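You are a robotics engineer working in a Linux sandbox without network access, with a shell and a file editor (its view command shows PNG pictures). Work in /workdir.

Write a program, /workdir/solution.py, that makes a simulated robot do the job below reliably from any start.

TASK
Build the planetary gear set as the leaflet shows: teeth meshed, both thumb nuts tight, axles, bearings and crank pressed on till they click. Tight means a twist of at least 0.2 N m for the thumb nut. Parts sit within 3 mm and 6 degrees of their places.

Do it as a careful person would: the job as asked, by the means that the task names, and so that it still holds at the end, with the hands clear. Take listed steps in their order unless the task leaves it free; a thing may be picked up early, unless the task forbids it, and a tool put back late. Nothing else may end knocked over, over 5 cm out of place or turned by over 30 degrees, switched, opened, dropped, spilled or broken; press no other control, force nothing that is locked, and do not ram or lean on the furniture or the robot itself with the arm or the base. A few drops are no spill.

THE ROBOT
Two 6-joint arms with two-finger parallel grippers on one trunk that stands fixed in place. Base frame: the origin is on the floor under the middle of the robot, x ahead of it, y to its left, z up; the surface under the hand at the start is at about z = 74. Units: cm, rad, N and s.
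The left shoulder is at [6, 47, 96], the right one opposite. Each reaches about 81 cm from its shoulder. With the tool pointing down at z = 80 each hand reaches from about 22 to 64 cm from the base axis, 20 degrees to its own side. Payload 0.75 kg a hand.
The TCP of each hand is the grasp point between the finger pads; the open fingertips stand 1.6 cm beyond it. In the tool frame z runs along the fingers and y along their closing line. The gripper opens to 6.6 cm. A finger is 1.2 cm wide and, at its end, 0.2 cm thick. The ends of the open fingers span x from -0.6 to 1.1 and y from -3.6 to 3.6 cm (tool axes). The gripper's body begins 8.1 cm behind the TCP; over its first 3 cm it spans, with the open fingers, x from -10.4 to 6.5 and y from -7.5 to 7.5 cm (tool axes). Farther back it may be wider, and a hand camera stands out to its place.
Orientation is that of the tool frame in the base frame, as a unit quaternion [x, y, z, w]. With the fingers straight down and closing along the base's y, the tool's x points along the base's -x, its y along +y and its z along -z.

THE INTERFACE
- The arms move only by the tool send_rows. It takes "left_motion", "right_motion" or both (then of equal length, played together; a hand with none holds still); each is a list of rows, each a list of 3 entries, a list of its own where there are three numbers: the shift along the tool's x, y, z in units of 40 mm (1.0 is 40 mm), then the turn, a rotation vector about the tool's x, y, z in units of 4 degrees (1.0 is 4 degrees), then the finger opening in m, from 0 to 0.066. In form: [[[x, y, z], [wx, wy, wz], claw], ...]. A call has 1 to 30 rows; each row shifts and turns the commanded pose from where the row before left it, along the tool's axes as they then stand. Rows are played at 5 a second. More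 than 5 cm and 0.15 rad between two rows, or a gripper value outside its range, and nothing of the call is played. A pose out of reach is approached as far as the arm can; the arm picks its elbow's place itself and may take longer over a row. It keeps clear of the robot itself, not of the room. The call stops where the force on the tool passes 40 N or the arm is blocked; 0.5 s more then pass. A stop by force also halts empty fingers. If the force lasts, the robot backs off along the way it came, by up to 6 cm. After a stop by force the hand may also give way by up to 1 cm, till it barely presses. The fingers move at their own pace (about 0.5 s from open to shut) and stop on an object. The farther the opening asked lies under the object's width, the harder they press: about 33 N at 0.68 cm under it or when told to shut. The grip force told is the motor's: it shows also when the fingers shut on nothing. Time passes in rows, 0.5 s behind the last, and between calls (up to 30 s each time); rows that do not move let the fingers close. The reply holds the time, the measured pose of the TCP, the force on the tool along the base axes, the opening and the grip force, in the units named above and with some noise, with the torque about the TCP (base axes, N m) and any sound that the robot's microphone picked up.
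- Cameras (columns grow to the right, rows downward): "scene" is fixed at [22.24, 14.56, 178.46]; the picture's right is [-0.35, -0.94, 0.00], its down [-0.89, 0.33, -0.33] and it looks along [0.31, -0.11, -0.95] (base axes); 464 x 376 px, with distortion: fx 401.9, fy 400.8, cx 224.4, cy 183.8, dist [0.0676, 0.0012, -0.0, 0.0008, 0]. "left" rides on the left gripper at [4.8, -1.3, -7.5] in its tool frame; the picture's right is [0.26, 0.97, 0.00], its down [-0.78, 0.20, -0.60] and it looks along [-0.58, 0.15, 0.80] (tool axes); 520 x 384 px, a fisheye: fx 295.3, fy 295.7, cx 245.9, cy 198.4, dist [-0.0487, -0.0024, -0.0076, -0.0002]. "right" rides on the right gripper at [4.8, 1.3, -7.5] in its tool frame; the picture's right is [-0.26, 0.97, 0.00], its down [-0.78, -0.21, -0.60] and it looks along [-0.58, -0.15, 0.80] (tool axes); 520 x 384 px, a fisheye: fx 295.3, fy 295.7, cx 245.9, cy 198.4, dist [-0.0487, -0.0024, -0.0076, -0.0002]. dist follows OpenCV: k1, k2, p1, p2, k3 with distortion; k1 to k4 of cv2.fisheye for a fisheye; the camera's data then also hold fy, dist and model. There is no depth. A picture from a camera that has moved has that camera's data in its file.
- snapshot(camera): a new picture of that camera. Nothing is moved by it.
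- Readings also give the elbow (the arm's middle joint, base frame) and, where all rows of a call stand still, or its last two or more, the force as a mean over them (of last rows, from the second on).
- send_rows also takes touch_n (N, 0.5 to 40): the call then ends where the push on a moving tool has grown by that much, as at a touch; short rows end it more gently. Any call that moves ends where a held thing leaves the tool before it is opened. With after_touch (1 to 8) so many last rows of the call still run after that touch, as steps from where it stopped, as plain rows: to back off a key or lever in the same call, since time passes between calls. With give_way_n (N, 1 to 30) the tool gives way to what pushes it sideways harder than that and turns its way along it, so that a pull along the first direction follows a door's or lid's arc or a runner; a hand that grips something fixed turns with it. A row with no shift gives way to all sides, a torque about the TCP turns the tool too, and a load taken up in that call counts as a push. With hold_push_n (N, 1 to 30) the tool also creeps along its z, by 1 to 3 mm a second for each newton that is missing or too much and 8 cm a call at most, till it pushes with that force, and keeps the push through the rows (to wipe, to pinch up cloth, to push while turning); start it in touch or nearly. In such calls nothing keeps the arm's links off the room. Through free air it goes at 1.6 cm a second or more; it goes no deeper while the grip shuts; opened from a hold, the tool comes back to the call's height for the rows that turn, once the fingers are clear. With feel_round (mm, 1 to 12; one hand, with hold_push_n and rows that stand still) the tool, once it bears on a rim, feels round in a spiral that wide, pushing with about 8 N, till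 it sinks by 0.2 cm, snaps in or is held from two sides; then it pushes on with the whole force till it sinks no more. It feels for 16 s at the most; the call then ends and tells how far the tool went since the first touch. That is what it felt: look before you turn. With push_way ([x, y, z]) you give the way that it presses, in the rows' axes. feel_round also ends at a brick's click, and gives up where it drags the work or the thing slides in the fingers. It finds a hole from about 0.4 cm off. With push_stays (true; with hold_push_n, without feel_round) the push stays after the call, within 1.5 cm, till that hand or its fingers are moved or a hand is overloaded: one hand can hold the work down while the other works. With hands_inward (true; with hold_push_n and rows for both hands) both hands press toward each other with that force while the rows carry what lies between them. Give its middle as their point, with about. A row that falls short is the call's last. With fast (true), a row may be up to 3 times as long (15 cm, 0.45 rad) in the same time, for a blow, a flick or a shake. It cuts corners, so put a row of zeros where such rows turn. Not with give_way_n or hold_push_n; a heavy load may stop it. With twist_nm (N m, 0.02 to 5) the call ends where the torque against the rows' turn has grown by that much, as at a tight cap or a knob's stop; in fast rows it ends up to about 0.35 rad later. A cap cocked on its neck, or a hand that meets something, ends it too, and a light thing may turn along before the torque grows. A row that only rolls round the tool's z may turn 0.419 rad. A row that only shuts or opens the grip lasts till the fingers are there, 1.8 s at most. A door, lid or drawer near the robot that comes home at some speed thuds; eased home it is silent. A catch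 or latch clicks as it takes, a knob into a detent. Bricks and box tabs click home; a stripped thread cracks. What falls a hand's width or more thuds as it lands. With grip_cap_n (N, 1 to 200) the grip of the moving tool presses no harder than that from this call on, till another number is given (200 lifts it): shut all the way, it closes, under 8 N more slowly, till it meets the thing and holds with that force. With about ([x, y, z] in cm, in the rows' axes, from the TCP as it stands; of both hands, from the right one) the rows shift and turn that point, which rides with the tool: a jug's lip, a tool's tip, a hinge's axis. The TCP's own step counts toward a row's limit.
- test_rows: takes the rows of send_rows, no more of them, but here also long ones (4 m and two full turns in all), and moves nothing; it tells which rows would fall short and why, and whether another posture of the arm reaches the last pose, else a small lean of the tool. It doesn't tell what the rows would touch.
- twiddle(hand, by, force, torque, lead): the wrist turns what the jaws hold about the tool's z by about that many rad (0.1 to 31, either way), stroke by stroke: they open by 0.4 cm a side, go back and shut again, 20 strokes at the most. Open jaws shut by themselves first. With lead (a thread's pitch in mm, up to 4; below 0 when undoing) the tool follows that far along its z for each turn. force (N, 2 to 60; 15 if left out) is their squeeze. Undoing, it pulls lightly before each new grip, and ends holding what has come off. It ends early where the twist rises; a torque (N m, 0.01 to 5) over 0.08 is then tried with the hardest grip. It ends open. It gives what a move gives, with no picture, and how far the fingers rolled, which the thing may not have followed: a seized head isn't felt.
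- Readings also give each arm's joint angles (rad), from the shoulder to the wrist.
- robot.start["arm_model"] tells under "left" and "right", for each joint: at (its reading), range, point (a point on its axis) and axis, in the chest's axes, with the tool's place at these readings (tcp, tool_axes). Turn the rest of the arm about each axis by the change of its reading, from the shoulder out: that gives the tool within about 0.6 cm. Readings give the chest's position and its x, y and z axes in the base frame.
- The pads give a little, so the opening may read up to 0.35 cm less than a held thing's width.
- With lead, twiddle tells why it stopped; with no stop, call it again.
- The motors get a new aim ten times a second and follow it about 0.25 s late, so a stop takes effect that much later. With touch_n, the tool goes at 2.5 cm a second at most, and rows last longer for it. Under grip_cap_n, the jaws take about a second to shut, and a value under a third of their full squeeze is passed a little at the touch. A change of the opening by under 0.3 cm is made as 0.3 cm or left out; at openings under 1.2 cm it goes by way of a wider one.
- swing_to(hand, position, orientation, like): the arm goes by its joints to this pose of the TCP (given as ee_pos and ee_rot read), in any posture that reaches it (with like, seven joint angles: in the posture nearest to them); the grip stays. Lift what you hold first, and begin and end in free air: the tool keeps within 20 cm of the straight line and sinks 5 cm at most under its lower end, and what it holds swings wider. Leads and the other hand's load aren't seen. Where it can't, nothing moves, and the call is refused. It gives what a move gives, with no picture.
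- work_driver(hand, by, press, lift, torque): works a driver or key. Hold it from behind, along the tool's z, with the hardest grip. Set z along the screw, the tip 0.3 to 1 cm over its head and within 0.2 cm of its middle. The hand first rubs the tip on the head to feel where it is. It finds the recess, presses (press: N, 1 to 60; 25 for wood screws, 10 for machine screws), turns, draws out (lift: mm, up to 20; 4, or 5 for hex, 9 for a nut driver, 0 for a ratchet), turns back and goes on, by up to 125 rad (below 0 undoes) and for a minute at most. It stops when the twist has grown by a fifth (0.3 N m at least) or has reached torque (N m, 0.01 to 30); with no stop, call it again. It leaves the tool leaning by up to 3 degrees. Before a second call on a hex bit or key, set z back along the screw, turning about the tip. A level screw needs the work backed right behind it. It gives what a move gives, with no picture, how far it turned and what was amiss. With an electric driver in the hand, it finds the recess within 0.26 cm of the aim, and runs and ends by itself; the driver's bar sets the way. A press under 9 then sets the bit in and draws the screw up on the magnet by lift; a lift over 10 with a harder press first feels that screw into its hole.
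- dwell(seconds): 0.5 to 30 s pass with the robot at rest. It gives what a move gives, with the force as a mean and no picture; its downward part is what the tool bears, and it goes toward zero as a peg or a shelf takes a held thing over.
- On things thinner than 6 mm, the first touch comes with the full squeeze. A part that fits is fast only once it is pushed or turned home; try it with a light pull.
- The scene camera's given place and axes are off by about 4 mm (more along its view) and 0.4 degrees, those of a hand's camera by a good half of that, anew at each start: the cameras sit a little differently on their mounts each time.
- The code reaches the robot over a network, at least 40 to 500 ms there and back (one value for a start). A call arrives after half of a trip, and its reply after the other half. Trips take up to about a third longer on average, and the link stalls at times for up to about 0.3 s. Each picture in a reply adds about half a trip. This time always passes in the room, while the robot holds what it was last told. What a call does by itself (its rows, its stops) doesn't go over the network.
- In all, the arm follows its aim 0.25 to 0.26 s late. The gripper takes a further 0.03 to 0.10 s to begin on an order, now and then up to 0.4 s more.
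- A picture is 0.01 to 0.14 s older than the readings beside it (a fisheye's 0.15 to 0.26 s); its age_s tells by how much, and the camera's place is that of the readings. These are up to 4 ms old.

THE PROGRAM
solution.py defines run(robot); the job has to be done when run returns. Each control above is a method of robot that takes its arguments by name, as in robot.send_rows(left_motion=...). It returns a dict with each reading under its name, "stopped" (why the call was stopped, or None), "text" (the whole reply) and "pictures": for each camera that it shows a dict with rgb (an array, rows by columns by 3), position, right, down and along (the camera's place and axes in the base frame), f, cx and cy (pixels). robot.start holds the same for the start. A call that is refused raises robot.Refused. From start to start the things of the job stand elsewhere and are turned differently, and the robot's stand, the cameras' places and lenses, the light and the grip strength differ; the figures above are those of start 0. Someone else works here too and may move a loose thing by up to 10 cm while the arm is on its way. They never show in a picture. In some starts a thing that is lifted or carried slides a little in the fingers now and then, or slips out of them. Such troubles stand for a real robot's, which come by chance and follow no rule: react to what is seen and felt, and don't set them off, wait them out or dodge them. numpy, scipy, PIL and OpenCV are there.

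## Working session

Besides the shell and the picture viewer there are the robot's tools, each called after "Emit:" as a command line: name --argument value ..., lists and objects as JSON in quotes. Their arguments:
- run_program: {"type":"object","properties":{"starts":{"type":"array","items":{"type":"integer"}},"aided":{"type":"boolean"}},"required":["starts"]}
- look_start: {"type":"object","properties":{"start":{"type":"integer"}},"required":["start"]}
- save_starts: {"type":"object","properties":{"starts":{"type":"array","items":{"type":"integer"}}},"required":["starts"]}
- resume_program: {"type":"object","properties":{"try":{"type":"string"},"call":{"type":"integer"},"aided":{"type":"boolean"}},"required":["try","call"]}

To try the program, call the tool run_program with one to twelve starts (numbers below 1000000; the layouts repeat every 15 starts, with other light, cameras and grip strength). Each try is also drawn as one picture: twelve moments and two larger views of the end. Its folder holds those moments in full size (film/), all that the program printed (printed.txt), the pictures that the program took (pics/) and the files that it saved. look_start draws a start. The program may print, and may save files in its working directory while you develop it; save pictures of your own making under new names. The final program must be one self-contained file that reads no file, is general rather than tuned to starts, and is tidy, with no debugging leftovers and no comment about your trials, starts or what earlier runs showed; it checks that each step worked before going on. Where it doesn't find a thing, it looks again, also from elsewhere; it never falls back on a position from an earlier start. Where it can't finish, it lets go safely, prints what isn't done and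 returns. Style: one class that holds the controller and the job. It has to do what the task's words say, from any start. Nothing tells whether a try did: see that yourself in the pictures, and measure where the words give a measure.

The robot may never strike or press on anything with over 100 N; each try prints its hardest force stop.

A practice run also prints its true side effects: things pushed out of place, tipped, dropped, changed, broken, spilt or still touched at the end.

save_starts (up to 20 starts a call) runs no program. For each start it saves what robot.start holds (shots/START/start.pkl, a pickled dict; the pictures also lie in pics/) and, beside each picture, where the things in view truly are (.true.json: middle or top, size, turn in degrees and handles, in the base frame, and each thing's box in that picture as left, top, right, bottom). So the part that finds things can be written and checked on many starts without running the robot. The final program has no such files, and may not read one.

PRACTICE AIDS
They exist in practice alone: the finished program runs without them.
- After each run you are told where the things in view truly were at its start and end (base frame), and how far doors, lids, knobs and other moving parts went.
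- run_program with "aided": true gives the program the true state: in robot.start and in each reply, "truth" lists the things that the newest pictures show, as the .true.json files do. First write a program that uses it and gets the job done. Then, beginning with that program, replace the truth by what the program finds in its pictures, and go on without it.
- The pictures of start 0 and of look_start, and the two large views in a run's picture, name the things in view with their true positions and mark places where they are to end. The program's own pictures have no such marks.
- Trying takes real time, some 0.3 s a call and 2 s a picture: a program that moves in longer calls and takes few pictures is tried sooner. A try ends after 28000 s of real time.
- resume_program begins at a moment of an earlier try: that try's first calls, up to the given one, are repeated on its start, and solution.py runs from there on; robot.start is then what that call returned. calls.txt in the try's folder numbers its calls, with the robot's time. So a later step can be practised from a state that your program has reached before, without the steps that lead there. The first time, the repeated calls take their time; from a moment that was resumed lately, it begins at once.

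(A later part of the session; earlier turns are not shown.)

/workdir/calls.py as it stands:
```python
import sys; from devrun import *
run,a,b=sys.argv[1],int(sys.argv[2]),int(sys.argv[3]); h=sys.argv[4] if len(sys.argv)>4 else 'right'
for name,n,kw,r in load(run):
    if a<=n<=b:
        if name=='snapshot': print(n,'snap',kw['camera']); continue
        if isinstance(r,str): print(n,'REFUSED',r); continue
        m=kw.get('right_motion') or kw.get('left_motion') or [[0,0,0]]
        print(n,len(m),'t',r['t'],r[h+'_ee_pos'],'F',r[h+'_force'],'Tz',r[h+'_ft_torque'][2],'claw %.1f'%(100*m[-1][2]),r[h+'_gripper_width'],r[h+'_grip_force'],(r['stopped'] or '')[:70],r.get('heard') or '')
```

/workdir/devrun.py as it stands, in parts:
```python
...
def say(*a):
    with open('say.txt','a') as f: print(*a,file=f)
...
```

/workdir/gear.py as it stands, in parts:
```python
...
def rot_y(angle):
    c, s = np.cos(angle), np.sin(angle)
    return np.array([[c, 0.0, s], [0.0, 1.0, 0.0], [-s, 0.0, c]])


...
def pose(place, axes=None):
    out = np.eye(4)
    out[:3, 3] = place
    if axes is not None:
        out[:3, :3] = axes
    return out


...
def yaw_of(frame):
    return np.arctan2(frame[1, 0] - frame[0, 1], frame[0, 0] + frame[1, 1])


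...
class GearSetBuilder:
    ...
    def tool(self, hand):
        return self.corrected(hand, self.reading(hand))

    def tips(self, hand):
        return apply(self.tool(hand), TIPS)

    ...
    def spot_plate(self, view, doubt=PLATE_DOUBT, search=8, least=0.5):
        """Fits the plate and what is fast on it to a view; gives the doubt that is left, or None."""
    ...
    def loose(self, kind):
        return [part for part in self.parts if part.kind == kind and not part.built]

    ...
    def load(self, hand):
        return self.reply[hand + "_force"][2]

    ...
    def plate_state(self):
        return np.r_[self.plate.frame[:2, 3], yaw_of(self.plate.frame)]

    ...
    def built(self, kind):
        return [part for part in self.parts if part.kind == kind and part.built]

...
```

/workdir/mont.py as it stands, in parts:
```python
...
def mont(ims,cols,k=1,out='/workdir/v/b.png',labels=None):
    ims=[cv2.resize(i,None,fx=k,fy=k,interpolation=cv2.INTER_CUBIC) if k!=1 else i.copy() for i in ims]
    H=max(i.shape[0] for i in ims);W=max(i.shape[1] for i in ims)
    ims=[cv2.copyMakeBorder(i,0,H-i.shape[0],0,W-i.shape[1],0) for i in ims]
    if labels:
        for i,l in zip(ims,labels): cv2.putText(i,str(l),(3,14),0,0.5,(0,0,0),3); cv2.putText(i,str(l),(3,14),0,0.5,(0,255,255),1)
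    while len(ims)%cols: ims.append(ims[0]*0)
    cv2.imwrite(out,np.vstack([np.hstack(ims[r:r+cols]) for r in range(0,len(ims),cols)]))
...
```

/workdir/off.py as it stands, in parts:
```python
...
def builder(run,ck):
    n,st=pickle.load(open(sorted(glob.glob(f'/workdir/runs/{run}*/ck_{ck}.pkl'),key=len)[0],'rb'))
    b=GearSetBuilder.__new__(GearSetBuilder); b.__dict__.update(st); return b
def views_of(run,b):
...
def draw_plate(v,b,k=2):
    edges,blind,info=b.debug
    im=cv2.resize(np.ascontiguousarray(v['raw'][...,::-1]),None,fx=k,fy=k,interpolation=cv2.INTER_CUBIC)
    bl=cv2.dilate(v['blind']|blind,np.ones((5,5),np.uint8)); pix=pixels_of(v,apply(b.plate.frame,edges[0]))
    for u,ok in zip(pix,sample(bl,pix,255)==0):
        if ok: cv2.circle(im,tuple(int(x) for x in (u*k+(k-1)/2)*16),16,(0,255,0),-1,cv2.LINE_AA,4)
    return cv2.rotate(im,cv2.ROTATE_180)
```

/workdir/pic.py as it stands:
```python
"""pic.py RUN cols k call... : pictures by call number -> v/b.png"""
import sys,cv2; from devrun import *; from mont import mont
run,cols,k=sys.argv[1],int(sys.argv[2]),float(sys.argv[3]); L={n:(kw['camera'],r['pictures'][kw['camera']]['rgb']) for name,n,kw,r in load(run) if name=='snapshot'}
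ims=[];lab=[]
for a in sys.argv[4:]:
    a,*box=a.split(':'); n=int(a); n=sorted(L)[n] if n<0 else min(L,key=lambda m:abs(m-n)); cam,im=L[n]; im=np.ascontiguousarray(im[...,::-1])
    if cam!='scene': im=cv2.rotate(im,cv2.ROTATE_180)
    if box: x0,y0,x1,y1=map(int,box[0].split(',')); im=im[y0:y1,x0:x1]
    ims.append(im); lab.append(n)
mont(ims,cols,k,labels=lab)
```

```bash
cd /workdir && for s in 48 57 78; do echo == $s; grep -n -B6 -A5 "MISHAP" runs/042_start$s/say.txt | cut -c1-150 | sed 's/stops so far.*//' ; done | head -150
```

```text
== 48
615-    tight 12.0 [ 0.2  0.7 15.3] 
616-    tight 6.0 [-0.3  0.8 12.6] 
617-    tight 8.0 [ 1.2  1.4 12.6] 
618-    spot nut 0.26 22 [ 0.8 -0.1 -1.6] [ 0.1 -0.2 15.6] 
619-    spot plate 0.12 19 [-0.4  4.2 -1.6] [1.  0.7 0.9] [0.2 0.3 0.5] 
620-    spot plate 0.2 38 [ -1.8 -10.6  -7.7] [-4.3  1.3 -0.4] [0.2 0.2 0.4] 
621:    MISHAP the plate isn't where it was 
622-    spot plate 0.26 89 [-15.1  -3.7  -1.2] [ 0.4  0.2 -2.6] [0.4 0.3 0.9] 
623-    spot plate 0.17 67 [  0.6 -29.1   0.7] [ 0.2 -0.1 -4.7] [0.4 0.5 0.8] 
624-    spot plate 0.28 94 [-14.7  -3.7  -1. ] [ 0.5 -0.2 -0.6] [0.4 0.3 0.8] 
625-    spot plate 0.16 58 [21.  31.2  0.2] [ 0.3 -0.6  0.5] [0.4 0.3 0.8] 
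626-    spot plate 0.3 111 [-14.4  -3.9  -1.1] [ 0.4 -0.4 -1.7] [0.4 0.3 0.7] 
--
659-    tight 3.0 [ 1.4  0.7 14.2] 
660-    spot nut 0.13 10 [ 2.1 -3.3 -3.6] [-0.1 -0.1  0.1] 
661-    spot plate 0.37 65 [-3.3  4.   0.1] [ 0.1 -0.  -2.7] [0.2 0.4 0.5] 
662-    spot plate 0.7 173 [ -8.4 -10.7  -1.7] [ 0.2  0.4 -4. ] [0.2 0.2 0.4] 
663-    spot nut 0.91 73 [-0.6 -0.5 -0.9] [ 0.2 -0.2 26.5] 
664-    OFF nut [ 0.6 -0.4 -0.9] 
665:    MISHAP the nut isn't home 
666-    sought nut [ 42.3 -28.1  75. ] 0.31 
667-    checked nut 0.23 [ 41.6 -31.   75.2] [ 9.2 -4.  -0.1] 
668-    sought nut [ 48. -20.  74.] 0.65 
669-    checked nut 0.68 [ 42.2 -28.2  80.1] [-0. -0. 10.] 
670-    spot nut 0.86 73 [ 0.3  0.7 -0.8] [-0.  -0.   0.2] 
--
788-    rub [-0.3 -0.4 -4.1] [ 1.1 -1.2 -0.2] [-3.  -0.7 -0.2] 
789-    entered knob True 
790-    slide [0.4 0.3 1.7] [1.  0.7 1.8] 
791-    slide [0.1 0.5 0.7] [0.7 0.2 5.9] 
792-    press 8 83.1 [ 1.4  0.7 10.3] False 
793-    STOPPED stopped in row 5 (right hand): the held thing left the tool; the commanded pose is now the measured one stopped in row 5 (right hand):
794:    MISHAP the knob slipped out of the fingers stopped in row 5 (right hand): the held thing left the tool; the commanded pose is now the measured
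795-    sought knob [ 44.9 -22.   75. ] 0.87 
796-    checked knob 0.82 [ 46.2 -21.1  83.3] [-0.  0. 10.] 
797-    fetch knob 7.98 
798-    spot knob 0.88 64 [ 0.2  0.2 -0.2] [-0.1 -0.  -0. ] 
799-    spot knob 0.87 68 [ 0.3  0.1 -2.2] [ 0.2 -0.2  0. ] 
--
828-    press 38 85.78 [ 2.4  1.6 30.1] False 
829-    press 44 85.77 [ 1.4  0.6 35.1] False 
830-    press 50 85.76 [ 2.2  0.5 39. ] False 
831-    STOPPED stopped in row 2 (right hand): the force on the tool passed its limit at 41 N (the readings are from after the stop); the commanded po
832-    press 56 85.9 [ 0.3 -0.6  0.8] False heard: pop | 
833-    pressed [ 0.9 -2.9  0.8] 0.0 
834:    MISHAP the knob hasn't clicked 
835-    sought knob [ 45.7 -21.8  75. ] 0.86 
836-    checked knob 0.85 [ 45.4 -22.1  83.1] [-0.1 -0.  10. ] 
837-    fetch knob 7.98 
838-    spot knob 0.9 64 [ 0.2  0.2 -0.6] [-0.2 -0.1 -0. ] 
839-    spot knob 0.82 64 [ 0.5  0.4 -0.5] [ 0.2  0.2 -0. ] 
== 57
556-    spot bridge 0.98 92 [-3. -2.  0.] [-0.   0.1  0.3] 
557-    spot bridge 0.99 93 [ 0.7  0.1 -0.5] [ 0. -0. -0.] 
558-    gripped bridge [ 0.2  0.1 -0.1] 3.1 12.0 
559-    spot plate 0.69 173 [ 1.  -0.6  0.6] [-0.3 -0.2 -0.4] [0.4 0.2 0.4] 
560-    spot plate 0.47 45 [ 0.8  1.  -0.6] [ 0.2 -0.1  0.2] [0.2 0.2 0.2] 
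561-    spot plate 0.52 48 [ 3.8  0.3 -0.2] [ 0.2 -1.  -1. ] [0.3 0.5 0.6] 
562:    MISHAP the plate isn't where it was 
563-    spot plate 0.35 122 [-0.4 -0.8 -1.1] [-0.3 -0.3  0.4] [0.2 0.2 0.5] 
564-    spot plate 0.1 5 [-22.1  -6.9   0. ] [ 0. -0. -1.] [ 4.5 14.3  1.5] 
565-    spot plate 0.25 88 [ 3.2 -4.6  1.3] [ 0.3 -0.1 -2.2] [0.3 0.2 0.6] 
566-    spot plate 0.05 8 [34.6  9.8 -0.2] [-0.1  0.4 -2.9] [0.4 0.4 1.2] 
567-    spot plate 0.15 54 [16.9 -6.9 -0.9] [0.  0.  2.1] [0.6 0.3 0.7] 
--
611-    spot plate 0.19 35 [ 29.  -11.2  -0.1] [0.  0.1 1.4] [0.3 1.2 1.4] 
612-    spot plate 0.65 55 [2.4 4.1 0.9] [-0.2  0.3  0.2] [0.5 0.9 0.9] 
613-    spot plate 0.67 56 [-0.2 -0.5  0.8] [-0.2  0.1 -0. ] [0.4 0.9 0.8] 
614-    spot plate 0.56 141 [-0.7 -3.8  0.3] [-0.3  0.1 -1.3] [0.4 0.2 0.4] 
615-    spot plate 0.47 40 [ 0.6  0.6 -0.5] [ 0.1 -0.   0.1] [0.2 0.2 0.3] 
616-    spot plate 0.58 49 [-1.4  2.3 -0.3] [0.7 0.2 1.3] [0.3 0.5 0.5] 
617:    MISHAP the plate isn't where it was 
618-    spot plate 0.3 105 [-1.9  0.  -0.8] [ 0.6 -0.1  1.6] [0.3 0.2 0.7] 
619-    spot plate 0.14 7 [-11.4 -11.8   0. ] [-0.1 -0.1 -4.3] [0.5 0.4 1.5] 
620-    spot plate 0.17 59 [ 3.8 -4.9 -0.2] [ 0.1 -0.1 -0.3] [0.3 0.3 0.7] 
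621-    spot plate 0.2 18 [33.4  4.2 -2.1] [ 0.1  0.9 -0.1] [0.4 0.5 1.1] 
622-    spot plate 0.13 49 [29.8 -9.   3.7] [ 0.4  0.4 -2.7] [0.4 0.3 0.8] 
== 78
317-CHECKPOINT 4 379
318-===== 5 ring 379 446
319-    fetch ring -inf 
320-    pass ring 7.27 
321-    spot ring 0.93 188 [-1.  -0.2 -0.8] [ 0.1 -0.1 -0.2] 
322-    spot ring 0.03 3 [ 1. -1.  0.] [-0.  -0.   3.3] 
323:    MISHAP the ring isn't where it was 
324-    sought ring [50.6 13.3 75. ] 0.8 
325-    checked ring 0.91 [58.5 15.8 74. ] [-0.  -0.1 10. ] 
326-    fetch ring -inf 
327-    pass ring 6.93 
328-    spot ring 0.97 169 [ 0.   0.4 -0. ] [ 0.1 -0.1 10. ] 
--
644-    tight 14.0 [ 1.   2.2 17.1] 
645-    tight 30.0 [-0.2  0.5 13.9] 
646-    tight 34.0 [ 1.5  0.8 16. ] 
647-    tight 42.0 [ 1.8  0.9 16.2] 
648-    spot plate 0.22 36 [5.4 1.  1.1] [ 0.2 -0.3 -3.2] [0.3 0.3 0.5] 
649-    spot plate 0.23 47 [10.6 -3.   0.1] [-1.  -0.6 -5. ] [0.4 0.3 0.7] 
650:    MISHAP the plate isn't where it was 
651-    spot plate 0.31 117 [10.2  0.4  0.3] [ 0.5 -1.2 -0.6] [0.5 0.4 0.8] 
652-    spot plate 0.31 118 [ 7.6 -0.4  1.2] [ 0.2  0.4 -1.4] [0.5 0.4 0.7] 
653-    spot plate 0.81 300 [ 9.2 -0.4 -0.2] [-0.1 -0.3 -0.3] [0.3 0.2 0.6] 
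654-    spot plate 0.82 309 [ 0.1  0.1 -0.2] [ 0. -0.  0.] [0.2 0.2 0.5] 
655-CHECKPOINT 15 1067
--
683-    stroke 30.94 [-80.1   1.4  62.9] [2.7 2.4 1.8] 2.0 
684-    spot nut 0.75 60 [-0.3  0.4  0.5] [ 0.  -0.  18.7] 
685-    stroke 35.71 [-80.4   1.3  62.3] [-2.8 -3.9  0.4] 2.0 
686-    spot nut 0.36 24 [-7.   0.9  1.9] [0.  0.1 8.4] 
687-    spot plate 0.33 77 [-2.9  2.6  1.5] [0.4 0.2 0.8] [0.4 0.4 0.7] 
688-    spot plate 0.32 75 [-3.5  3.6  2.5] [1.  0.5 0.3] [0.4 0.4 0.8] 
689:    MISHAP the plate isn't where it was 
690-    spot plate 0.27 95 [-2.9  2.   0.6] [0.5 0.2 2.7] [0.4 0.3 0.8] 
691-    spot plate 0.8 269 [-2.4  1.8 -0.2] [0.1 0.1 3.1] [0.2 0.2 0.7] 
692-    spot plate 0.82 273 [ 0.   0.  -0.1] [ 0. -0.  0.] [0.2 0.2 0.7] 
693-    spot nut 0.99 79 [ 0.4 -0.4 -1.3] [-0.  -0.1  0.3] 
694-    spot nut 0.94 75 [-0.1  0.5 -0.3] [-0.   0.  -1.2] 
--
834-    rub [ 0.7 -0.1  0.3] [-0.4  0.7 -0. ] [2.2 0.4 5.6] 
835-    rub [0.1 0.2 0.3] [-0.7  0.8  0.2] [ 1.6 -1.5  6.9] 
836-    rub [-0.8  0.4  0.2] [-0.5  1.  -0.5] [2.5 0.4 6.7] 
837-    rub [-2.3  0.2  0.3] [-0.9  1.3  0.4] [ 1.3 -0.2  5.7] 
838-    rub [-0.9  0.1  0. ] [-0.6  1.1 -0.1] [-0.8 -2.5  6.4] 
839-    entered knob False 
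840:    MISHAP the knob doesn't go onto its seat 
841-    fetch knob 7.99 
842-    spot knob 0.99 71 [-1.  -0.  -0.2] [-0.  -0.2  0. ] 
843-    spot knob 1.0 68 [-0.   0.1 -1.1] [-0.  -0.2 -0. ] 
844-    gripped knob [-0.5  0.8 -0.7] 1.43 0.0 
845-    spot plate 0.68 136 [-0.2 -0.2 -0.8] [-0.1 -0.1  0. ] [0.2 0.1 0.5] 
```

```bash
cd /workdir && sed -n '575,700p' runs/042_start48/say.txt | cut -c1-130 | sed 's/stops so far.*//' | grep -v "spot plate 0\.[0-3]"
```

```text
===== 15 nut 904 1209
    fetch nut 7.57 
    spot nut 0.86 69 [ 0.9 -1.1 -0.2] [ 0.  -0.1  0. ] 
    spot nut 0.88 70 [ 0.4  0.5 -1.9] [-0.1  0.1  0.2] 
    gripped nut [1.3 0.8 1. ] 2.58 0.0 
    spot plate 0.8 125 [-0.2  0.4 -1.2] [ 0.3  0.1 -0.1] [0.2 0.1 0.3] 
    held nut 0.93 52 [ 0.5 -0.3  0.5] [-0.2 -0.2 -0.5] 0.93 52 [ 0.4 -0.3  0.6] [-0.2 -0.3 -0.5] 0.93 52 [ 0.3 -0.3  0.7] [-0.2 -0
    rub [-0.7  0.9  5.6] [0.1 0.1 0. ] [-0.1 -0.9  1.3] 
    rub [-2.5  0.4  0.1] [-0.2  0.6  0.1] [-3.  -0.6  0.7] 
    rub [ 0.3 -0.9 -1.6] [ 0.1 -0.2 -0.1] [-2.5 -2.   2.9] 
    rub [ 0.7 -0.8 -3. ] [ 0.  0. -0.] [-1.5 -1.7  1.6] 
    rub [ 0.4 -0.4 -5. ] [ 0.1  0.  -0. ] [-0.4 -2.1  1.4] 
    entered nut True 
    slide [0.3 0.2 1.9] [1.8 0.3 2. ] 
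    slide [ 0.3 -0.3  0.6] [ 0.6 -0.2  0.3] 
    stroke 2.28 [81.2 -1.1 68.4] [ 0.9 -0.6  4.4] 1.0 
    spot nut 0.82 66 [-4.1  0.   0.2] [-0.  -0.  -5.2] 
    stroke 7.07 [86.2  0.1 70.1] [ 1.3 -1.9 -0.4] 4.0 
    spot nut 0.8 71 [ 0.  -1.4  0.7] [-0.1 -0.1  9.9] 
    stroke 11.85 [84.8 -0.8 69.1] [0.7 0.1 0. ] 0.0 
    spot nut 0.81 65 [-2.  -1.3  0. ] [ 0.1 -0.1 23.9] 
    stroke 16.64 [84.8  0.2 68. ] [-4.3 -3.6  1.8] 4.0 
    spot nut 0.79 63 [-1.  -0.9 -0. ] [-0.  -0.  -0.9] 
    stroke 21.42 [84.  -0.1 67.4] [-6.1 -4.6  1.8] 7.0 
    spot nut 0.8 68 [-1.1 -0.7  0.3] [-0.1 -0.2  8.4] 
    stroke 26.21 [83.5 -1.9 63.8] [-1.7 -1.5  5.8] 1.0 
    spot nut 0.79 63 [-3.1 -0.8  0.2] [-0.  -0.1 20.4] 
    stroke 30.98 [82.5  2.8 65.1] [ 1.4 -0.7  0.8] 3.0 
    spot nut 0.78 62 [1.6 0.1 0.4] [-0.  -0.   3.7] 
    stroke 35.78 [84.2 -1.7 63.1] [-4.3 -2.6  3.6] 5.0 
    spot nut 0.75 60 [-2.2 -0.7  0.6] [-0.1 -0.2 19.9] 
    STOPPED stopped in row 16 (right hand): the torque grew by the amount asked; the commanded pose is now the measured one stoppe
    stroke 39.92 [81.2  0.8 61.6] [-0.5  0.4  1.1] -29.0 stopped in row 16 (right hand): the torque grew by the amount asked; the 
    tight 17.0 [ 0.   0.4 14.3] 
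    tight 29.0 [-0.4  0.  14.4] 
    tight 9.0 [ 1.5  2.3 14.4] 
    tight 7.0 [ 1.9  1.9 15.7] 
    tight 2.0 [ 0.1  1.3 13.9] 
    tight 8.0 [ 0.7  1.1 14.2] 
    tight 4.0 [ 0.6  1.7 16. ] 
    tight 12.0 [ 0.2  0.7 15.3] 
    tight 6.0 [-0.3  0.8 12.6] 
    tight 8.0 [ 1.2  1.4 12.6] 
    spot nut 0.26 22 [ 0.8 -0.1 -1.6] [ 0.1 -0.2 15.6] 
    MISHAP the plate isn't where it was 
    spot plate 0.76 305 [-15.7  -4.7   0.2] [-0.1  0.4 -1.6] [0.2 0.2 0.5] 
    spot plate 0.83 301 [-0.  -0.   0.2] [-0. -0. -0.] [0.2 0.2 0.5] 
    spot nut 0.93 79 [-0.1 -0.8 -1.4] [-0.  -0.   3.6] 
    spot nut 0.86 69 [ 0.6  0.5 -1.4] [-0.1  0.1  0.4] 
    gripped nut [0.6 0.1 0.4] 2.58 0.0 
    STOPPED stopped in row 2 (right hand): the torque grew by the amount asked; the commanded pose is now the measured one stopped
    stroke 0.04 [80.  -0.1 59.2] [0.1 1.4 1.3] -25.0 stopped in row 2 (right hand): the torque grew by the amount asked; the comma
    tight 35.0 [-1.7 -2.9 17.1] 
    tight 10.0 [-2.5 -3.7 15. ] 
    tight 13.0 [-1.6 -1.7 15.2] 
    tight 12.0 [-1.8 -1.9 15.8] 
    tight 11.0 [-2.8 -3.3 14.6] 
    tight 19.0 [-0.9 -3.2 14. ] 
    tight 22.0 [-1.4 -2.2 14.2] 
    tight 24.0 [-1.4 -3.1 13.7] 
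    tight 24.0 [-1.9 -3.7 14.2] 
    tight 28.0 [-1.9 -3.1 15.9] 
    spot nut 0.38 34 [ 1.  -1.3 -3.2] [-0.1  0.  30.7] 
    STOPPED stopped in row 3 (right hand): the torque grew by the amount asked; the commanded pose is now the measured one stopped
    stroke 0.14 [81.3  2.  72.1] [-0.1 -0.6  2.4] -1.0 stopped in row 3 (right hand): the torque grew by the amount asked; the com
    tight 10.0 [ 2.6  1.2 15.8] 
    tight 1.0 [ 2.5  1.  13.4] 
    tight 6.0 [ 2.7  0.3 14.2] 
    tight 6.0 [ 2.9  1.8 16.5] 
    tight 7.0 [ 4.   1.1 14.4] 
    tight 8.0 [ 2.   0.8 16.5] 
    tight 4.0 [ 3.7  1.8 14.1] 
    tight 1.0 [ 1.8  1.4 14. ] 
    tight 3.0 [ 0.3 -0.4 13.7] 
    tight 3.0 [ 1.4  0.7 14.2] 
    spot nut 0.13 10 [ 2.1 -3.3 -3.6] [-0.1 -0.1  0.1] 
    spot plate 0.7 173 [ -8.4 -10.7  -1.7] [ 0.2  0.4 -4. ] [0.2 0.2 0.4] 
    spot nut 0.91 73 [-0.6 -0.5 -0.9] [ 0.2 -0.2 26.5] 
    OFF nut [ 0.6 -0.4 -0.9] 
    MISHAP the nut isn't home 
    sought nut [ 42.3 -28.1  75. ] 0.31 
    checked nut 0.23 [ 41.6 -31.   75.2] [ 9.2 -4.  -0.1] 
    sought nut [ 48. -20.  74.] 0.65 
    checked nut 0.68 [ 42.2 -28.2  80.1] [-0. -0. 10.] 
    spot nut 0.86 73 [ 0.3  0.7 -0.8] [-0.  -0.   0.2] 
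    spot nut 0.93 79 [ 0.8  0.3 -1.2] [-0.   0.  35.7] 
    gripped nut [-0.6  0.3 -0.8] 2.62 0.0 
    STOPPED stopped in row 2 (right hand): the torque grew by the amount asked; the commanded pose is now the measured one stopped
    stroke 0.08 [80.7  0.4 60.8] [0.3 0.3 0.4] -48.0 stopped in row 2 (right hand): the torque grew by the amount asked; the comma
    tight 10.0 [ 0.6  0.9 14.3] 
    tight 18.0 [ 2.3  1.6 11.3] 
    tight 14.0 [ 1.9  2.4 12.1] 
    tight 16.0 [-0.1  2.  11.4] 
    tight 25.0 [ 0.8  1.2 12.3] 
    tight 46.0 [ 0.1 -0.4 11.3] 
    spot plate 0.71 156 [-0.7 -0.6  0.9] [0.  0.1 0. ] [0.2 0.2 0.4] 
    spot nut 0.87 73 [-0.6  0.  -0.9] [ 0.1 -0.2 14.6] 
    OFF nut [ 0.1 -0.6 -0.9] 
CHECKPOINT 15 1158
===== 16 nut 1158 1938
    fetch nut 7.96 
    spot nut 1.0 80 [ 1.7 -3.  -1.1] [ 0.  -0.1 -1.3] 
    spot nut 0.98 78 [ 0.7  0.1 -1.6] [0.  0.1 0.6] 
    gripped nut [ 0.1 -0.2 -0.2] 2.58 0.0 
    spot plate 0.85 162 [ 0.5  0.3 -1. ] [-0.1  0.1 -0.3] [0.2 0.2 0.4] 
    held nut 1.0 55 [-0.6 -0.2 -0.1] [-0.1  0.3  1. ] 1.0 55 [-0.6 -0.3 -0. ] [-0.1  0.3  1. ] 0.13 8 [0.1 0.3 6.4] [-0.5 -0.1  2.
    rub [ 1.4 -0.   5.3] [ 0.3  0.5 -0. ] [-5.1 -5.4  0.5] 
    rub [ 0.9 -0.2  5.3] [ 0.1  0.7 -0.3] [-2.2 -1.2  0.6] 
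    rub [0.  0.2 2.2] [ 0.  1. -0.] [-1.8 -1.8  0.4] 
    rub [ 0.4  0.  -1.3] [ 0.  1. -0.] [-3.4 -3.   1. ] 
    rub [ 0.1 -0.5 -4.6] [-0.1  1.1 -0. ] [1.2 1.  1. ] 
    entered nut True 
    slide [0.6 0.1 2.9] [-8.2 -6.5  6.5] 
    stroke 2.39 [-79.9   1.   71.2] [-2.5 -1.7  2.2] -2.0 
    spot nut 0.79 63 [-1.9  0.2  0.2] [ -0.    0.1 -11.4] 
```

```bash
cd /workdir && cat > t8.py <<'E'
from off import *
import os
for d in sorted(glob.glob('runs/042_start*')):
    if not os.path.exists(d+'/ck_16.pkl'): continue
    s=[builder(d[5:],c).plate_state()*[1,1,57.3] for c in ('site','13','14','15','16')]
    txt=open(d+'/say.txt').read()
    T=[[int(float(l.split()[1])) for l in txt.split(f'===== {k} nut')[1].split('=====')[0].split('\n') if l.startswith('    tight')] for k in (15,16)]
    print(d[5:],np.round(s[0],1),np.round(np.diff(s,axis=0),1).tolist(),T)
E
python3 t8.py; python3 calls.py 042_start48 975 1010 | cut -c1-150
```

```text
042_start31 [ 48.3 -18.2 -90.9] [[-0.2, -0.2, -0.5], [0.0, 0.0, 0.0], [-0.6, 0.4, -3.7], [-0.5, 1.3, 1.3]] [[16, 28, 27, 28, 32, 41], [28, 30, 34, 39]]
042_start33 [ 48.2 -18.5 -93. ] [[-0.4, -0.4, -0.5], [-0.0, 0.0, 0.0], [-0.0, -0.7, -0.6], [-0.1, -0.1, -0.4]] [[23, 23, 23, 30, 36, 38], [29, 29, 33, 37]]
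042_start37 [ 51.3 -17.1 -43.8] [[-0.4, -0.3, -0.4], [-0.3, -0.3, 0.1], [-0.2, -0.5, -2.2], [-0.7, -0.1, 2.7]] [[14, 28, 34, 35], [33, 45]]
042_start39 [ 48.8 -18.9 -91.9] [[-0.1, -0.0, 0.0], [0.1, -0.0, 0.1], [-0.3, -0.2, -2.2], [-1.7, 1.3, -1.4]] [[17, 19, 26, 27, 30, 33, 39], [29, 29, 36, 40]]
042_start40 [ 48.7 -16.6 -81.9] [[-0.0, -0.1, -0.1], [0.0, -0.0, 0.2], [-0.1, -0.3, -1.3], [-0.3, -0.0, 1.7]] [[14, 17, 27, 32, 37], [21, 24, 19, 26, 30, 34, 34]]
042_start48 [ 48.6 -18.1 -88. ] [[-0.3, -0.2, -0.2], [0.0, -0.0, 0.2], [-3.7, -2.1, -19.4], [0.3, 0.4, -1.7]] [[17, 29, 9, 7, 2, 8, 4, 12, 6, 8, 35, 10, 13, 12, 11, 19, 22, 24, 24, 28, 10, 1, 6, 6, 7, 8, 4, 1, 3, 3, 10, 18, 14, 16, 25, 46], [29, 33, 36]]
042_start51 [ 50.9 -17.  -70.9] [[0.0, -0.1, 0.3], [0.0, -0.0, -0.1], [0.1, 0.2, 0.3], [-0.2, 0.1, 0.9]] [[23, 26, 30, 36, 38], [34, 34]]
042_start57 [ 48.1 -18.3 -96. ] [[-0.2, -0.1, -0.4], [0.0, -0.0, 0.3], [-0.2, 0.1, -2.2], [-0.3, 0.4, 0.9]] [[16, 25, 36, 37], [27, 27, 37, 38]]
042_start78 [ 47.7 -18.  -96.8] [[-0.4, -0.2, 0.1], [0.0, 0.0, -0.0], [-0.9, -0.6, -7.2], [-1.2, 0.9, 13.3]] [[14, 30, 34, 42], [8, 12, 5, 12, 4, 10, 6, 8, 5, 14, 22, 30, 41, 48]]
975 4 t 1434.1 [47.68, -26.55, 82.27] F [0.8, 1.0, -2.2] Tz -0.02 claw 3.8 3.78 0.1  
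976 1 t 1435.1 [47.72, -26.6, 82.29] F [0.5, 0.0, -0.2] Tz 0.0 claw 0.0 2.58 32.1  
977 16 t 1438.9 [47.98, -26.83, 82.31] F [1.4, -0.7, 0.8] Tz 0.03 claw 0.0 2.58 32.3  
978 1 t 1439.9 [47.75, -26.43, 82.31] F [1.0, -0.1, -2.5] Tz 0.03 claw 3.8 3.78 0.0  
979 12 t 1442.9 [47.77, -26.42, 82.41] F [0.4, -0.2, -1.0] Tz -0.02 claw 3.8 3.78 0.1  
980 1 t 1443.7 [47.79, -26.42, 82.43] F [0.2, 0.0, -2.4] Tz 0.0 claw 3.8 3.78 0.2  
981 snap right
982 4 t 1445.3 [47.94, -26.47, 82.33] F [-2.1, -1.3, 1.2] Tz 0.01 claw 3.8 3.78 0.0  
983 4 t 1446.7 [47.75, -26.59, 82.23] F [-0.5, -1.1, 0.6] Tz 0.05 claw 3.8 3.78 0.0  
984 1 t 1447.6 [47.76, -26.62, 82.22] F [-0.5, -1.4, 1.7] Tz 0.05 claw 0.0 2.58 32.4  
985 16 t 1451.4 [47.72, -27.0, 82.11] F [-4.3, -2.6, 3.6] Tz 0.05 claw 0.0 2.58 32.2  
986 1 t 1452.4 [47.76, -26.86, 82.09] F [-1.2, -0.3, 0.3] Tz 0.05 claw 3.8 3.78 0.1  
987 12 t 1455.4 [47.78, -26.82, 82.08] F [-3.8, -2.0, 0.4] Tz 0.01 claw 3.8 3.78 0.0  
988 1 t 1456.2 [47.76, -26.83, 82.08] F [-2.5, -1.1, 1.0] Tz 0.0 claw 3.8 3.78 0.1  
989 snap right
990 4 t 1457.8 [47.72, -26.73, 82.06] F [-1.4, -0.7, 0.2] Tz 0.03 claw 3.8 3.78 0.0  
991 1 t 1458.8 [47.72, -26.74, 82.05] F [-0.3, -1.1, 3.1] Tz 0.04 claw 0.0 2.6 32.2  
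992 16 t 1462.5 [47.72, -26.75, 81.96] F [-0.5, 0.4, 1.1] Tz -0.29 claw 0.0 2.56 32.2 stopped in row 16 (right hand): the torque grew by the amount as
993 6 t 1464.2 [47.73, -26.76, 81.92] F [1.1, 1.9, 15.7] Tz -0.12 claw 0.0 2.56 32.2  
994 3 t 1465.5 [47.72, -26.76, 81.92] F [0.0, 0.4, 14.3] Tz 0.17 claw 0.0 2.56 31.9  
995 3 t 1466.6 [47.72, -26.75, 81.91] F [-0.4, 0.0, 14.4] Tz 0.29 claw 0.0 2.56 31.9  
996 3 t 1467.8 [47.72, -26.75, 81.89] F [1.5, 2.3, 14.4] Tz 0.09 claw 0.0 2.56 32.3  
997 3 t 1469.0 [47.73, -26.75, 81.89] F [1.9, 1.9, 15.7] Tz 0.07 claw 0.0 2.56 32.0  
998 3 t 1470.2 [47.73, -26.75, 81.89] F [0.1, 1.3, 13.9] Tz 0.02 claw 0.0 2.56 31.8  
999 3 t 1471.4 [47.73, -26.75, 81.88] F [0.7, 1.1, 14.2] Tz 0.08 claw 0.0 2.56 32.1  
1000 3 t 1472.6 [47.73, -26.75, 81.88] F [0.6, 1.7, 16.0] Tz 0.04 claw 0.0 2.56 32.1  
1001 3 t 1473.8 [47.73, -26.75, 81.87] F [0.2, 0.7, 15.3] Tz 0.12 claw 0.0 2.56 32.4  
1002 3 t 1475.0 [47.73, -26.75, 81.87] F [-0.3, 0.8, 12.6] Tz 0.06 claw 0.0 2.56 32.2  
1003 3 t 1476.2 [47.73, -26.75, 81.87] F [1.2, 1.4, 12.6] Tz 0.08 claw 0.0 2.56 32.2  
1004 6 t 1478.0 [47.74, -26.75, 81.88] F [-1.0, 1.1, 4.4] Tz -0.08 claw 0.0 2.56 31.9  
1005 1 t 1478.9 [47.91, -26.78, 81.87] F [2.6, 1.7, 0.3] Tz 0.03 claw 3.8 3.76 0.1  
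1006 12 t 1481.9 [47.92, -26.97, 81.74] F [0.2, 0.9, -0.9] Tz 0.04 claw 3.8 3.76 0.1  
1007 1 t 1482.7 [47.92, -26.97, 81.75] F [1.6, 0.9, -1.4] Tz 0.0 claw 3.8 3.76 0.0  
1008 snap right
1009 4 t 1484.3 [47.86, -26.89, 82.0] F [3.0, 1.1, -2.5] Tz -0.04 claw 3.8 3.76 0.0  
1010 4 t 1485.7 [47.6, -26.52, 82.14] F [5.3, 2.5, -0.9] Tz -0.02 claw 3.8 3.76 0.1  
```

```bash
cd /workdir && python3 calls.py 042_start48 1009 1022 | cut -c1-150; python3 pic.py 042_start48 3 0.9 981 989 1008 1017 1022 1030
```

```text
1009 4 t 1484.3 [47.86, -26.89, 82.0] F [3.0, 1.1, -2.5] Tz -0.04 claw 3.8 3.76 0.0  
1010 4 t 1485.7 [47.6, -26.52, 82.14] F [5.3, 2.5, -0.9] Tz -0.02 claw 3.8 3.76 0.1  
1011 1 t 1486.7 [47.49, -26.58, 82.12] F [3.0, 0.7, -1.6] Tz 0.02 claw 0.0 0.0 25.2  
1012 1 t 1487.7 [47.53, -26.55, 82.13] F [4.3, 2.5, -1.4] Tz 0.02 claw 3.8 3.7 0.1  
1013 5 t 1489.3 [47.23, -26.71, 84.31] F [0.1, -0.3, -2.9] Tz 0.04 claw 3.8 3.7 0.1  
1014 2 t 1490.2 [46.98, -26.85, 86.46] F [-0.7, -0.1, -1.7] Tz 0.01 claw 3.8 3.7 0.1  
1015 30 t 1496.8 [46.43, -27.33, 86.94] F [4.6, 2.0, -1.0] Tz -0.01 claw 6.6 6.6 0.0  
1016 8 t 1499.0 [46.32, -27.3, 86.85] F [5.3, 2.5, -1.3] Tz 0.01 claw 6.6 6.6 0.0  
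1017 1 t 1499.8 [46.31, -27.3, 86.85] F [5.0, 2.2, -0.7] Tz 0.07 claw 6.6 6.6 0.0  
1018 snap right
1019 1 t 1500.8 [46.17, -27.41, 88.79] F [-0.4, 0.0, -2.7] Tz 0.02 claw 6.6 6.6 0.1  
1020 5 t 1502.4 [42.2, -22.25, 92.76] F [0.4, -0.4, -1.8] Tz 0.04 claw 6.6 6.6 0.0  
1021 1 t 1503.2 [42.21, -22.24, 92.8] F [0.5, -0.1, -2.0] Tz -0.01 claw 6.6 6.6 0.0  
1022 snap right
```

View /workdir/v/b.png

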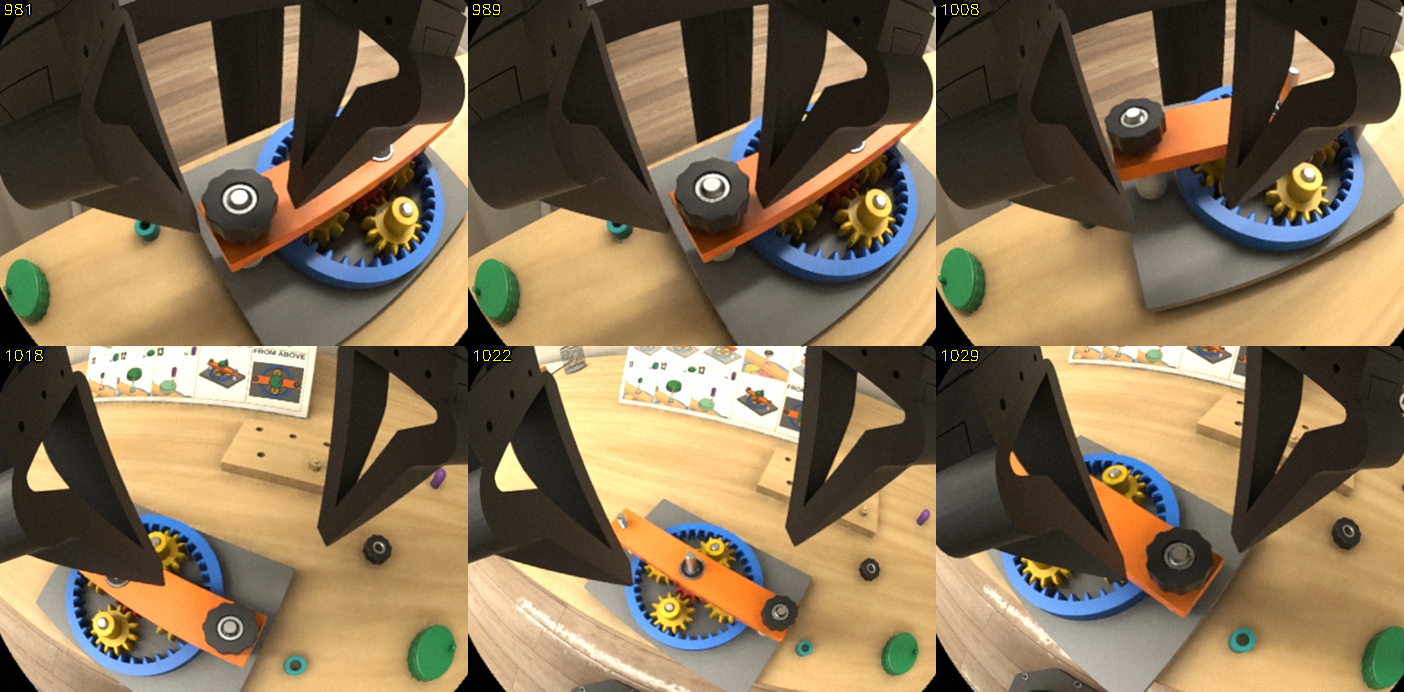

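```bash
cd /workdir && cat > t9.py <<'E'
from off import *
import os
for d in sorted(glob.glob('runs/042_start*')):
    if not os.path.exists(d+'/ck_16.pkl'): continue
    run=d[5:]; b=builder(run,'14'); n0=pickle.load(open(d+'/ck_14.pkl','rb'))[0]; n1=pickle.load(open(d+'/ck_16.pkl','rb'))[0]
    f=open(d+'/log.pkl','rb'); seq=[]
    while True:
        try: name,n,kw,r=pickle.load(f)
        except EOFError: break
        if n0<n<=n1 and name=='send_rows' and 'right_motion' in kw:
            m=kw['right_motion']
            if len(m)==3 and abs(m[0][1][2]-0.716)<0.01:
                b.reply=r; t=b.tool('right'); seq.append((n,*r['right_ft_torque'],*np.degrees(t[:2,2]),r['right_force'][2],b.tips('right')[2],np.degrees(yaw_of(t@pose([0,0,0],rot_y(np.pi)))),r['right_gripper_width']))
    seq=np.array(seq)
    for g in np.split(seq,np.flatnonzero(np.diff(seq[:,0])>1)+1):
        print(run,int(g[0,0]),'Txy',g[:,1:3].mean(0).round(2),'lean',g[:,4:6].mean(0).round(1),'tips',g[[0,-1],7].round(2),'w',g[[0,-1],9],'Tz',(100*g[:,3]).astype(int),'dyaw',np.diff(g[:,8]).round(1))
E
python3 t9.py
```

```text
042_start31 1056 Txy [ 0.21 -0.28] lean [-1.  -0.7] tips [80.57 80.55] w [2.59 2.57] Tz [16 28 27 28 32 41] dyaw [-2.5 -2.8 -2.6 -2.5 -2.6]
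042_start31 1153 Txy [-0.01 -0.  ] lean [-1.9 -1.7] tips [80.49 80.46] w [2.57 2.57] Tz [28 30 34 39] dyaw [-2.6 -2.8 -2.7]
042_start33 1063 Txy [ 0.17 -0.09] lean [-1.6  0.3] tips [80.46 80.46] w [2.55 2.55] Tz [23 23 23 30 36 38] dyaw [-3.1 -2.3 -2.8 -2.5 -2.6]
042_start33 1160 Txy [-0.06 -0.06] lean [-2.7 -0.9] tips [80.45 80.43] w [2.55 2.55] Tz [28 28 33 37] dyaw [-2.6 -2.6 -2.4]
042_start37 1053 Txy [ 0.07 -0.05] lean [-3.7 -1.8] tips [80.32 80.31] w [2.55 2.55] Tz [14 28 34 35] dyaw [-2.5 -2.2 -2.5]
042_start37 1156 Txy [ 0.57 -0.38] lean [-4.5 -3.5] tips [80.23 80.23] w [2.57 2.57] Tz [33 45] dyaw [-2.]
042_start39 1028 Txy [ 0.04 -0.23] lean [-3.2 -0.3] tips [80.45 80.4 ] w [2.57 2.57] Tz [17 19 26 27 30 33 39] dyaw [-3.  -2.4 -2.6 -2.7 -2.6 -2.4]
042_start39 1127 Txy [-0.08 -0.15] lean [-3.8 -1.7] tips [80.43 80.39] w [2.57 2.57] Tz [28 28 36 40] dyaw [-2.5 -2.4 -2.7]
042_start40 1009 Txy [-0.  0.] lean [-2.   0.1] tips [80.6  80.58] w [2.54 2.54] Tz [14 17 27 32 37] dyaw [-2.5 -2.6 -2.4 -2.4]
042_start40 1104 Txy [-0.05  0.02] lean [ 0.4 -0.1] tips [80.49 80.46] w [2.56 2.54] Tz [21 24 19 26 30 34 34] dyaw [-2.5 -3.  -2.5 -2.4 -2.7 -2.7]
042_start48 994 Txy [ 0.13 -0.04] lean [-2.6 -1.8] tips [80.2  80.15] w [2.56 2.56] Tz [17 28  9  7  2  8  4 12  6  8] dyaw [-2.1 -4.1 -3.  -3.2 -2.8 -2.9 -2.8 -2.7 -2.7]
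042_start48 1036 Txy [0.22 0.11] lean [-0.9 -0.9] tips [80.04 79.98] w [2.6  2.62] Tz [35 10 13 12 11 19 22 24 24 28] dyaw [-4.9 -2.7 -2.9 -3.  -2.3 -2.8 -3.1 -2.3 -2.8]
042_start48 1057 Txy [-0.02 -0.07] lean [-0.8 -0.7] tips [81.41 81.39] w [0. 0.] Tz [10  1  6  6  7  8  4  1  3  3] dyaw [-3.2 -2.8 -2.4 -3.5 -2.3 -3.2 -2.8 -2.6 -3.2]
042_start48 1146 Txy [0.05 0.07] lean [-0.7 -0.5] tips [80.14 80.05] w [2.6  2.56] Tz [10 18 14 16 25 46] dyaw [-2.2 -3.3 -2.5 -2.3 -2.1]
042_start48 1246 Txy [-0.03 -0.11] lean [-2.1 -1.2] tips [80.35 80.33] w [2.56 2.56] Tz [28 33 36] dyaw [-2.6 -2.6]
042_start51 1111 Txy [ 0.01 -0.03] lean [1.5 0.2] tips [80.75 80.74] w [2.54 2.54] Tz [23 26 30 36 38] dyaw [-2.3 -2.6 -3.  -2.5]
042_start51 1200 Txy [-0.16 -0.08] lean [0.6 1.8] tips [80.79 80.78] w [2.54 2.54] Tz [34 34] dyaw [-2.1]
042_start57 1111 Txy [-0.04  0.06] lean [ 0.5 -0. ] tips [80.54 80.46] w [2.56 2.56] Tz [16 25 36 37] dyaw [-2.2 -2.1 -3. ]
042_start57 1211 Txy [-0.11  0.02] lean [-1.4 -1.1] tips [80.68 80.65] w [2.56 2.56] Tz [27 27 37 38] dyaw [-2.7 -2.2 -2.7]
042_start78 1053 Txy [ 0.17 -0.12] lean [-2.5 -1.7] tips [80.29 80.25] w [2.58 2.58] Tz [14 30 34 42] dyaw [-1.6 -3.1 -2. ]
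042_start78 1176 Txy [ 0.04 -0.14] lean [-1.1 -0.7] tips [80.16 80.14] w [2.55 2.55] Tz [ 8 12  5 12  4 10  6  8  5 14] dyaw [-2.6 -2.8 -2.8 -3.1 -2.7 -2.9 -2.8 -3.1 -2.5]
042_start78 1196 Txy [0.03 0.03] lean [-3.2 -1.8] tips [81.06 80.97] w [2.58 2.58] Tz [22 30 41 48] dyaw [-1.8 -2.5 -2.2]
```

```bash
cd /workdir && for r in runs/04[12]_start*; do echo $r $(awk '/===== 13 b/,/===== 14/' $r/say.txt | grep -B2 "held bridge" | grep "spot plate" | awk '{print $3"/"$4}'); done; sed -n '556,680p' runs/042_start57/say.txt | grep -v "spot plate 0\.[0-3]" | cut -c1-140; grep -n "snapshot" runs/042_start57/calls.txt | awk -F: '{print $2}' | awk '$1>790 && $1<900 {printf "%s ", $1}'; head -5 runs/042_start57/calls.txt; grep "=====" runs/042_start57/say.txt | tail -8
```

```text
runs/041_start1
runs/041_start11 0.74/201 0.78/106 0.73/198 0.71/97 0.73/198 0.73/105
runs/041_start12 0.71/192 0.62/73
runs/041_start14 0.73/208 0.73/91
runs/041_start2
runs/041_start20 0.74/206 0.63/89
runs/041_start3 0.81/211 0.68/78
runs/041_start4
runs/041_start6 0.73/195 0.8/116
runs/041_start7 0.71/189 0.74/87
runs/041_start8 0.75/204 0.87/93
runs/042_start30 0.71/199 0.81/105
runs/042_start31 0.72/196 0.75/103
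runs/042_start33 0.66/176 0.69/105
runs/042_start37 0.78/212 0.7/106
runs/042_start39 0.77/215 0.75/97
runs/042_start40 0.61/171 0.73/93
runs/042_start42
runs/042_start48 0.74/195 0.77/108
runs/042_start51 0.65/171 0.82/95
runs/042_start57 0.71/191 0.56/57 0.68/174 0.53/49
runs/042_start63
runs/042_start78 0.78/207 0.58/69
    spot bridge 0.98 92 [-3. -2.  0.] [-0.   0.1  0.3] 
    spot bridge 0.99 93 [ 0.7  0.1 -0.5] [ 0. -0. -0.] 
    gripped bridge [ 0.2  0.1 -0.1] 3.1 12.0 
    spot plate 0.69 173 [ 1.  -0.6  0.6] [-0.3 -0.2 -0.4] [0.4 0.2 0.4] 
    spot plate 0.47 45 [ 0.8  1.  -0.6] [ 0.2 -0.1  0.2] [0.2 0.2 0.2] 
    spot plate 0.52 48 [ 3.8  0.3 -0.2] [ 0.2 -1.  -1. ] [0.3 0.5 0.6] 
    MISHAP the plate isn't where it was 
    spot plate 0.5 154 [-1.4  0.1  0.3] [ 0.2 -0.4  0.5] [0.2 0.1 0.4] 
    spot plate 0.43 47 [-1.6 11.5  0.4] [ 0.4  0.3 -6.8] [0.4 0.9 1.5] 
    spot plate 0.42 128 [-0.4 -0.2 -0.1] [ 0.3 -0.1  6.8] [0.3 0.1 0.5] 
    spot plate 0.4 46 [-2.4 10.2 -0. ] [0.2 0.2 0.1] [0.5 0.9 1.4] 
    spot plate 0.45 38 [-2.  38.4 -0.7] [-0.1  0.1  6.8] [0.5 1.4 1.5] 
    spot plate 0.65 55 [2.4 4.1 0.9] [-0.2  0.3  0.2] [0.5 0.9 0.9] 
    spot plate 0.67 56 [-0.2 -0.5  0.8] [-0.2  0.1 -0. ] [0.4 0.9 0.8] 
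    spot plate 0.56 141 [-0.7 -3.8  0.3] [-0.3  0.1 -1.3] [0.4 0.2 0.4] 
    spot plate 0.47 40 [ 0.6  0.6 -0.5] [ 0.1 -0.   0.1] [0.2 0.2 0.3] 
    spot plate 0.58 49 [-1.4  2.3 -0.3] [0.7 0.2 1.3] [0.3 0.5 0.5] 
    MISHAP the plate isn't where it was 
    spot plate 0.5 161 [-3.   0.3  0.1] [-0.  -0.3  1.4] [0.2 0.1 0.4] 
    spot plate 0.52 47 [-1.2 12.8  0. ] [ 0.3  0.4 -7.8] [0.5 0.9 1.5] 
    spot plate 0.44 44 [-1.9 11.5 -0.1] [0.2 0.2 5.9] [0.5 0.9 1.5] 
    spot plate 0.6 61 [-0.3 -3.9 -1.4] [ 0.1 -0.3  0.2] [0.5 1.  1.1] 
    spot plate 0.61 65 [-1.  -6.1 -1.6] [0.3 0.  6.5] [0.6 1.  0.9] 
    spot plate 0.52 51 [-0.3 -5.  -1.3] [ -0.2  -0.2 -12.4] [0.5 1.  0.9] 
    spot plate 0.44 19 [12.3  2.5  0.6] [ 0.1 -0.2  2.4] [0.6 1.1 1.3] 
794 800 806 822 825 845 848 859 864 868 871 874 877 880 884 889 893 896 899 1 0.1 s snapshot
2 6.5 s send_rows
3 7.4 s send_rows
4 7.5 s snapshot
5 10.1 s send_rows
===== 12 sleeve 759 983
===== 13 bridge 794 1044
===== 14 bearing 973 1381
===== 15 nut 1024 1516
===== 16 nut 1123 1836
===== 17 collar 1221 2152
===== 18 crank 1259 2214
===== 19 knob 1297 2306
```

```bash
cd /workdir && cat > t10.py <<'E'
from off import *
import sys
ims=[]
for run in sys.argv[1:]:
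    n0=pickle.load(open(f'runs/{run}/ck_12.pkl','rb'))[0]; b=builder(run,'12'); b.trace=lambda *a:print(*[np.round(x,2) if not isinstance(x,str) else x for x in a])
    held=builder(run,'13').built('bridge')[0].held; br=b.loose('bridge')[0]
    k=0
    for mk in views_of(run,b):
        cam,p,last,n=mk.__defaults__
        if n>n0 and cam=='right' and 2.9<last['right_gripper_width']<3.3 and last['right_grip_force']>10:
            v=mk(); br.frame=v['tool']@held; b.spot_plate(v,least=0); ims.append(draw_plate(v,b,1)); k+=1
            if k==2: break
mont(ims,2,1.3)
E
python3 t10.py 042_start57 042_start31
```

```text
spot plate 0.67 173 [ 1.12 -0.62  0.96] [-0.08  0.06 -0.35] [0.36 0.24 0.37]
spot plate 0.55 52 [1.17 1.76 0.21] [ 0.57 -0.14  0.02] [0.33 0.53 0.66]
spot plate 0.73 198 [-0.3   0.91  1.29] [ 0.02 -0.25 -0.15] [0.22 0.17 0.36]
spot plate 0.77 106 [-0.12 -0.25 -0.17] [-0.01  0.18  0.16] [0.4  0.21 0.56]
```

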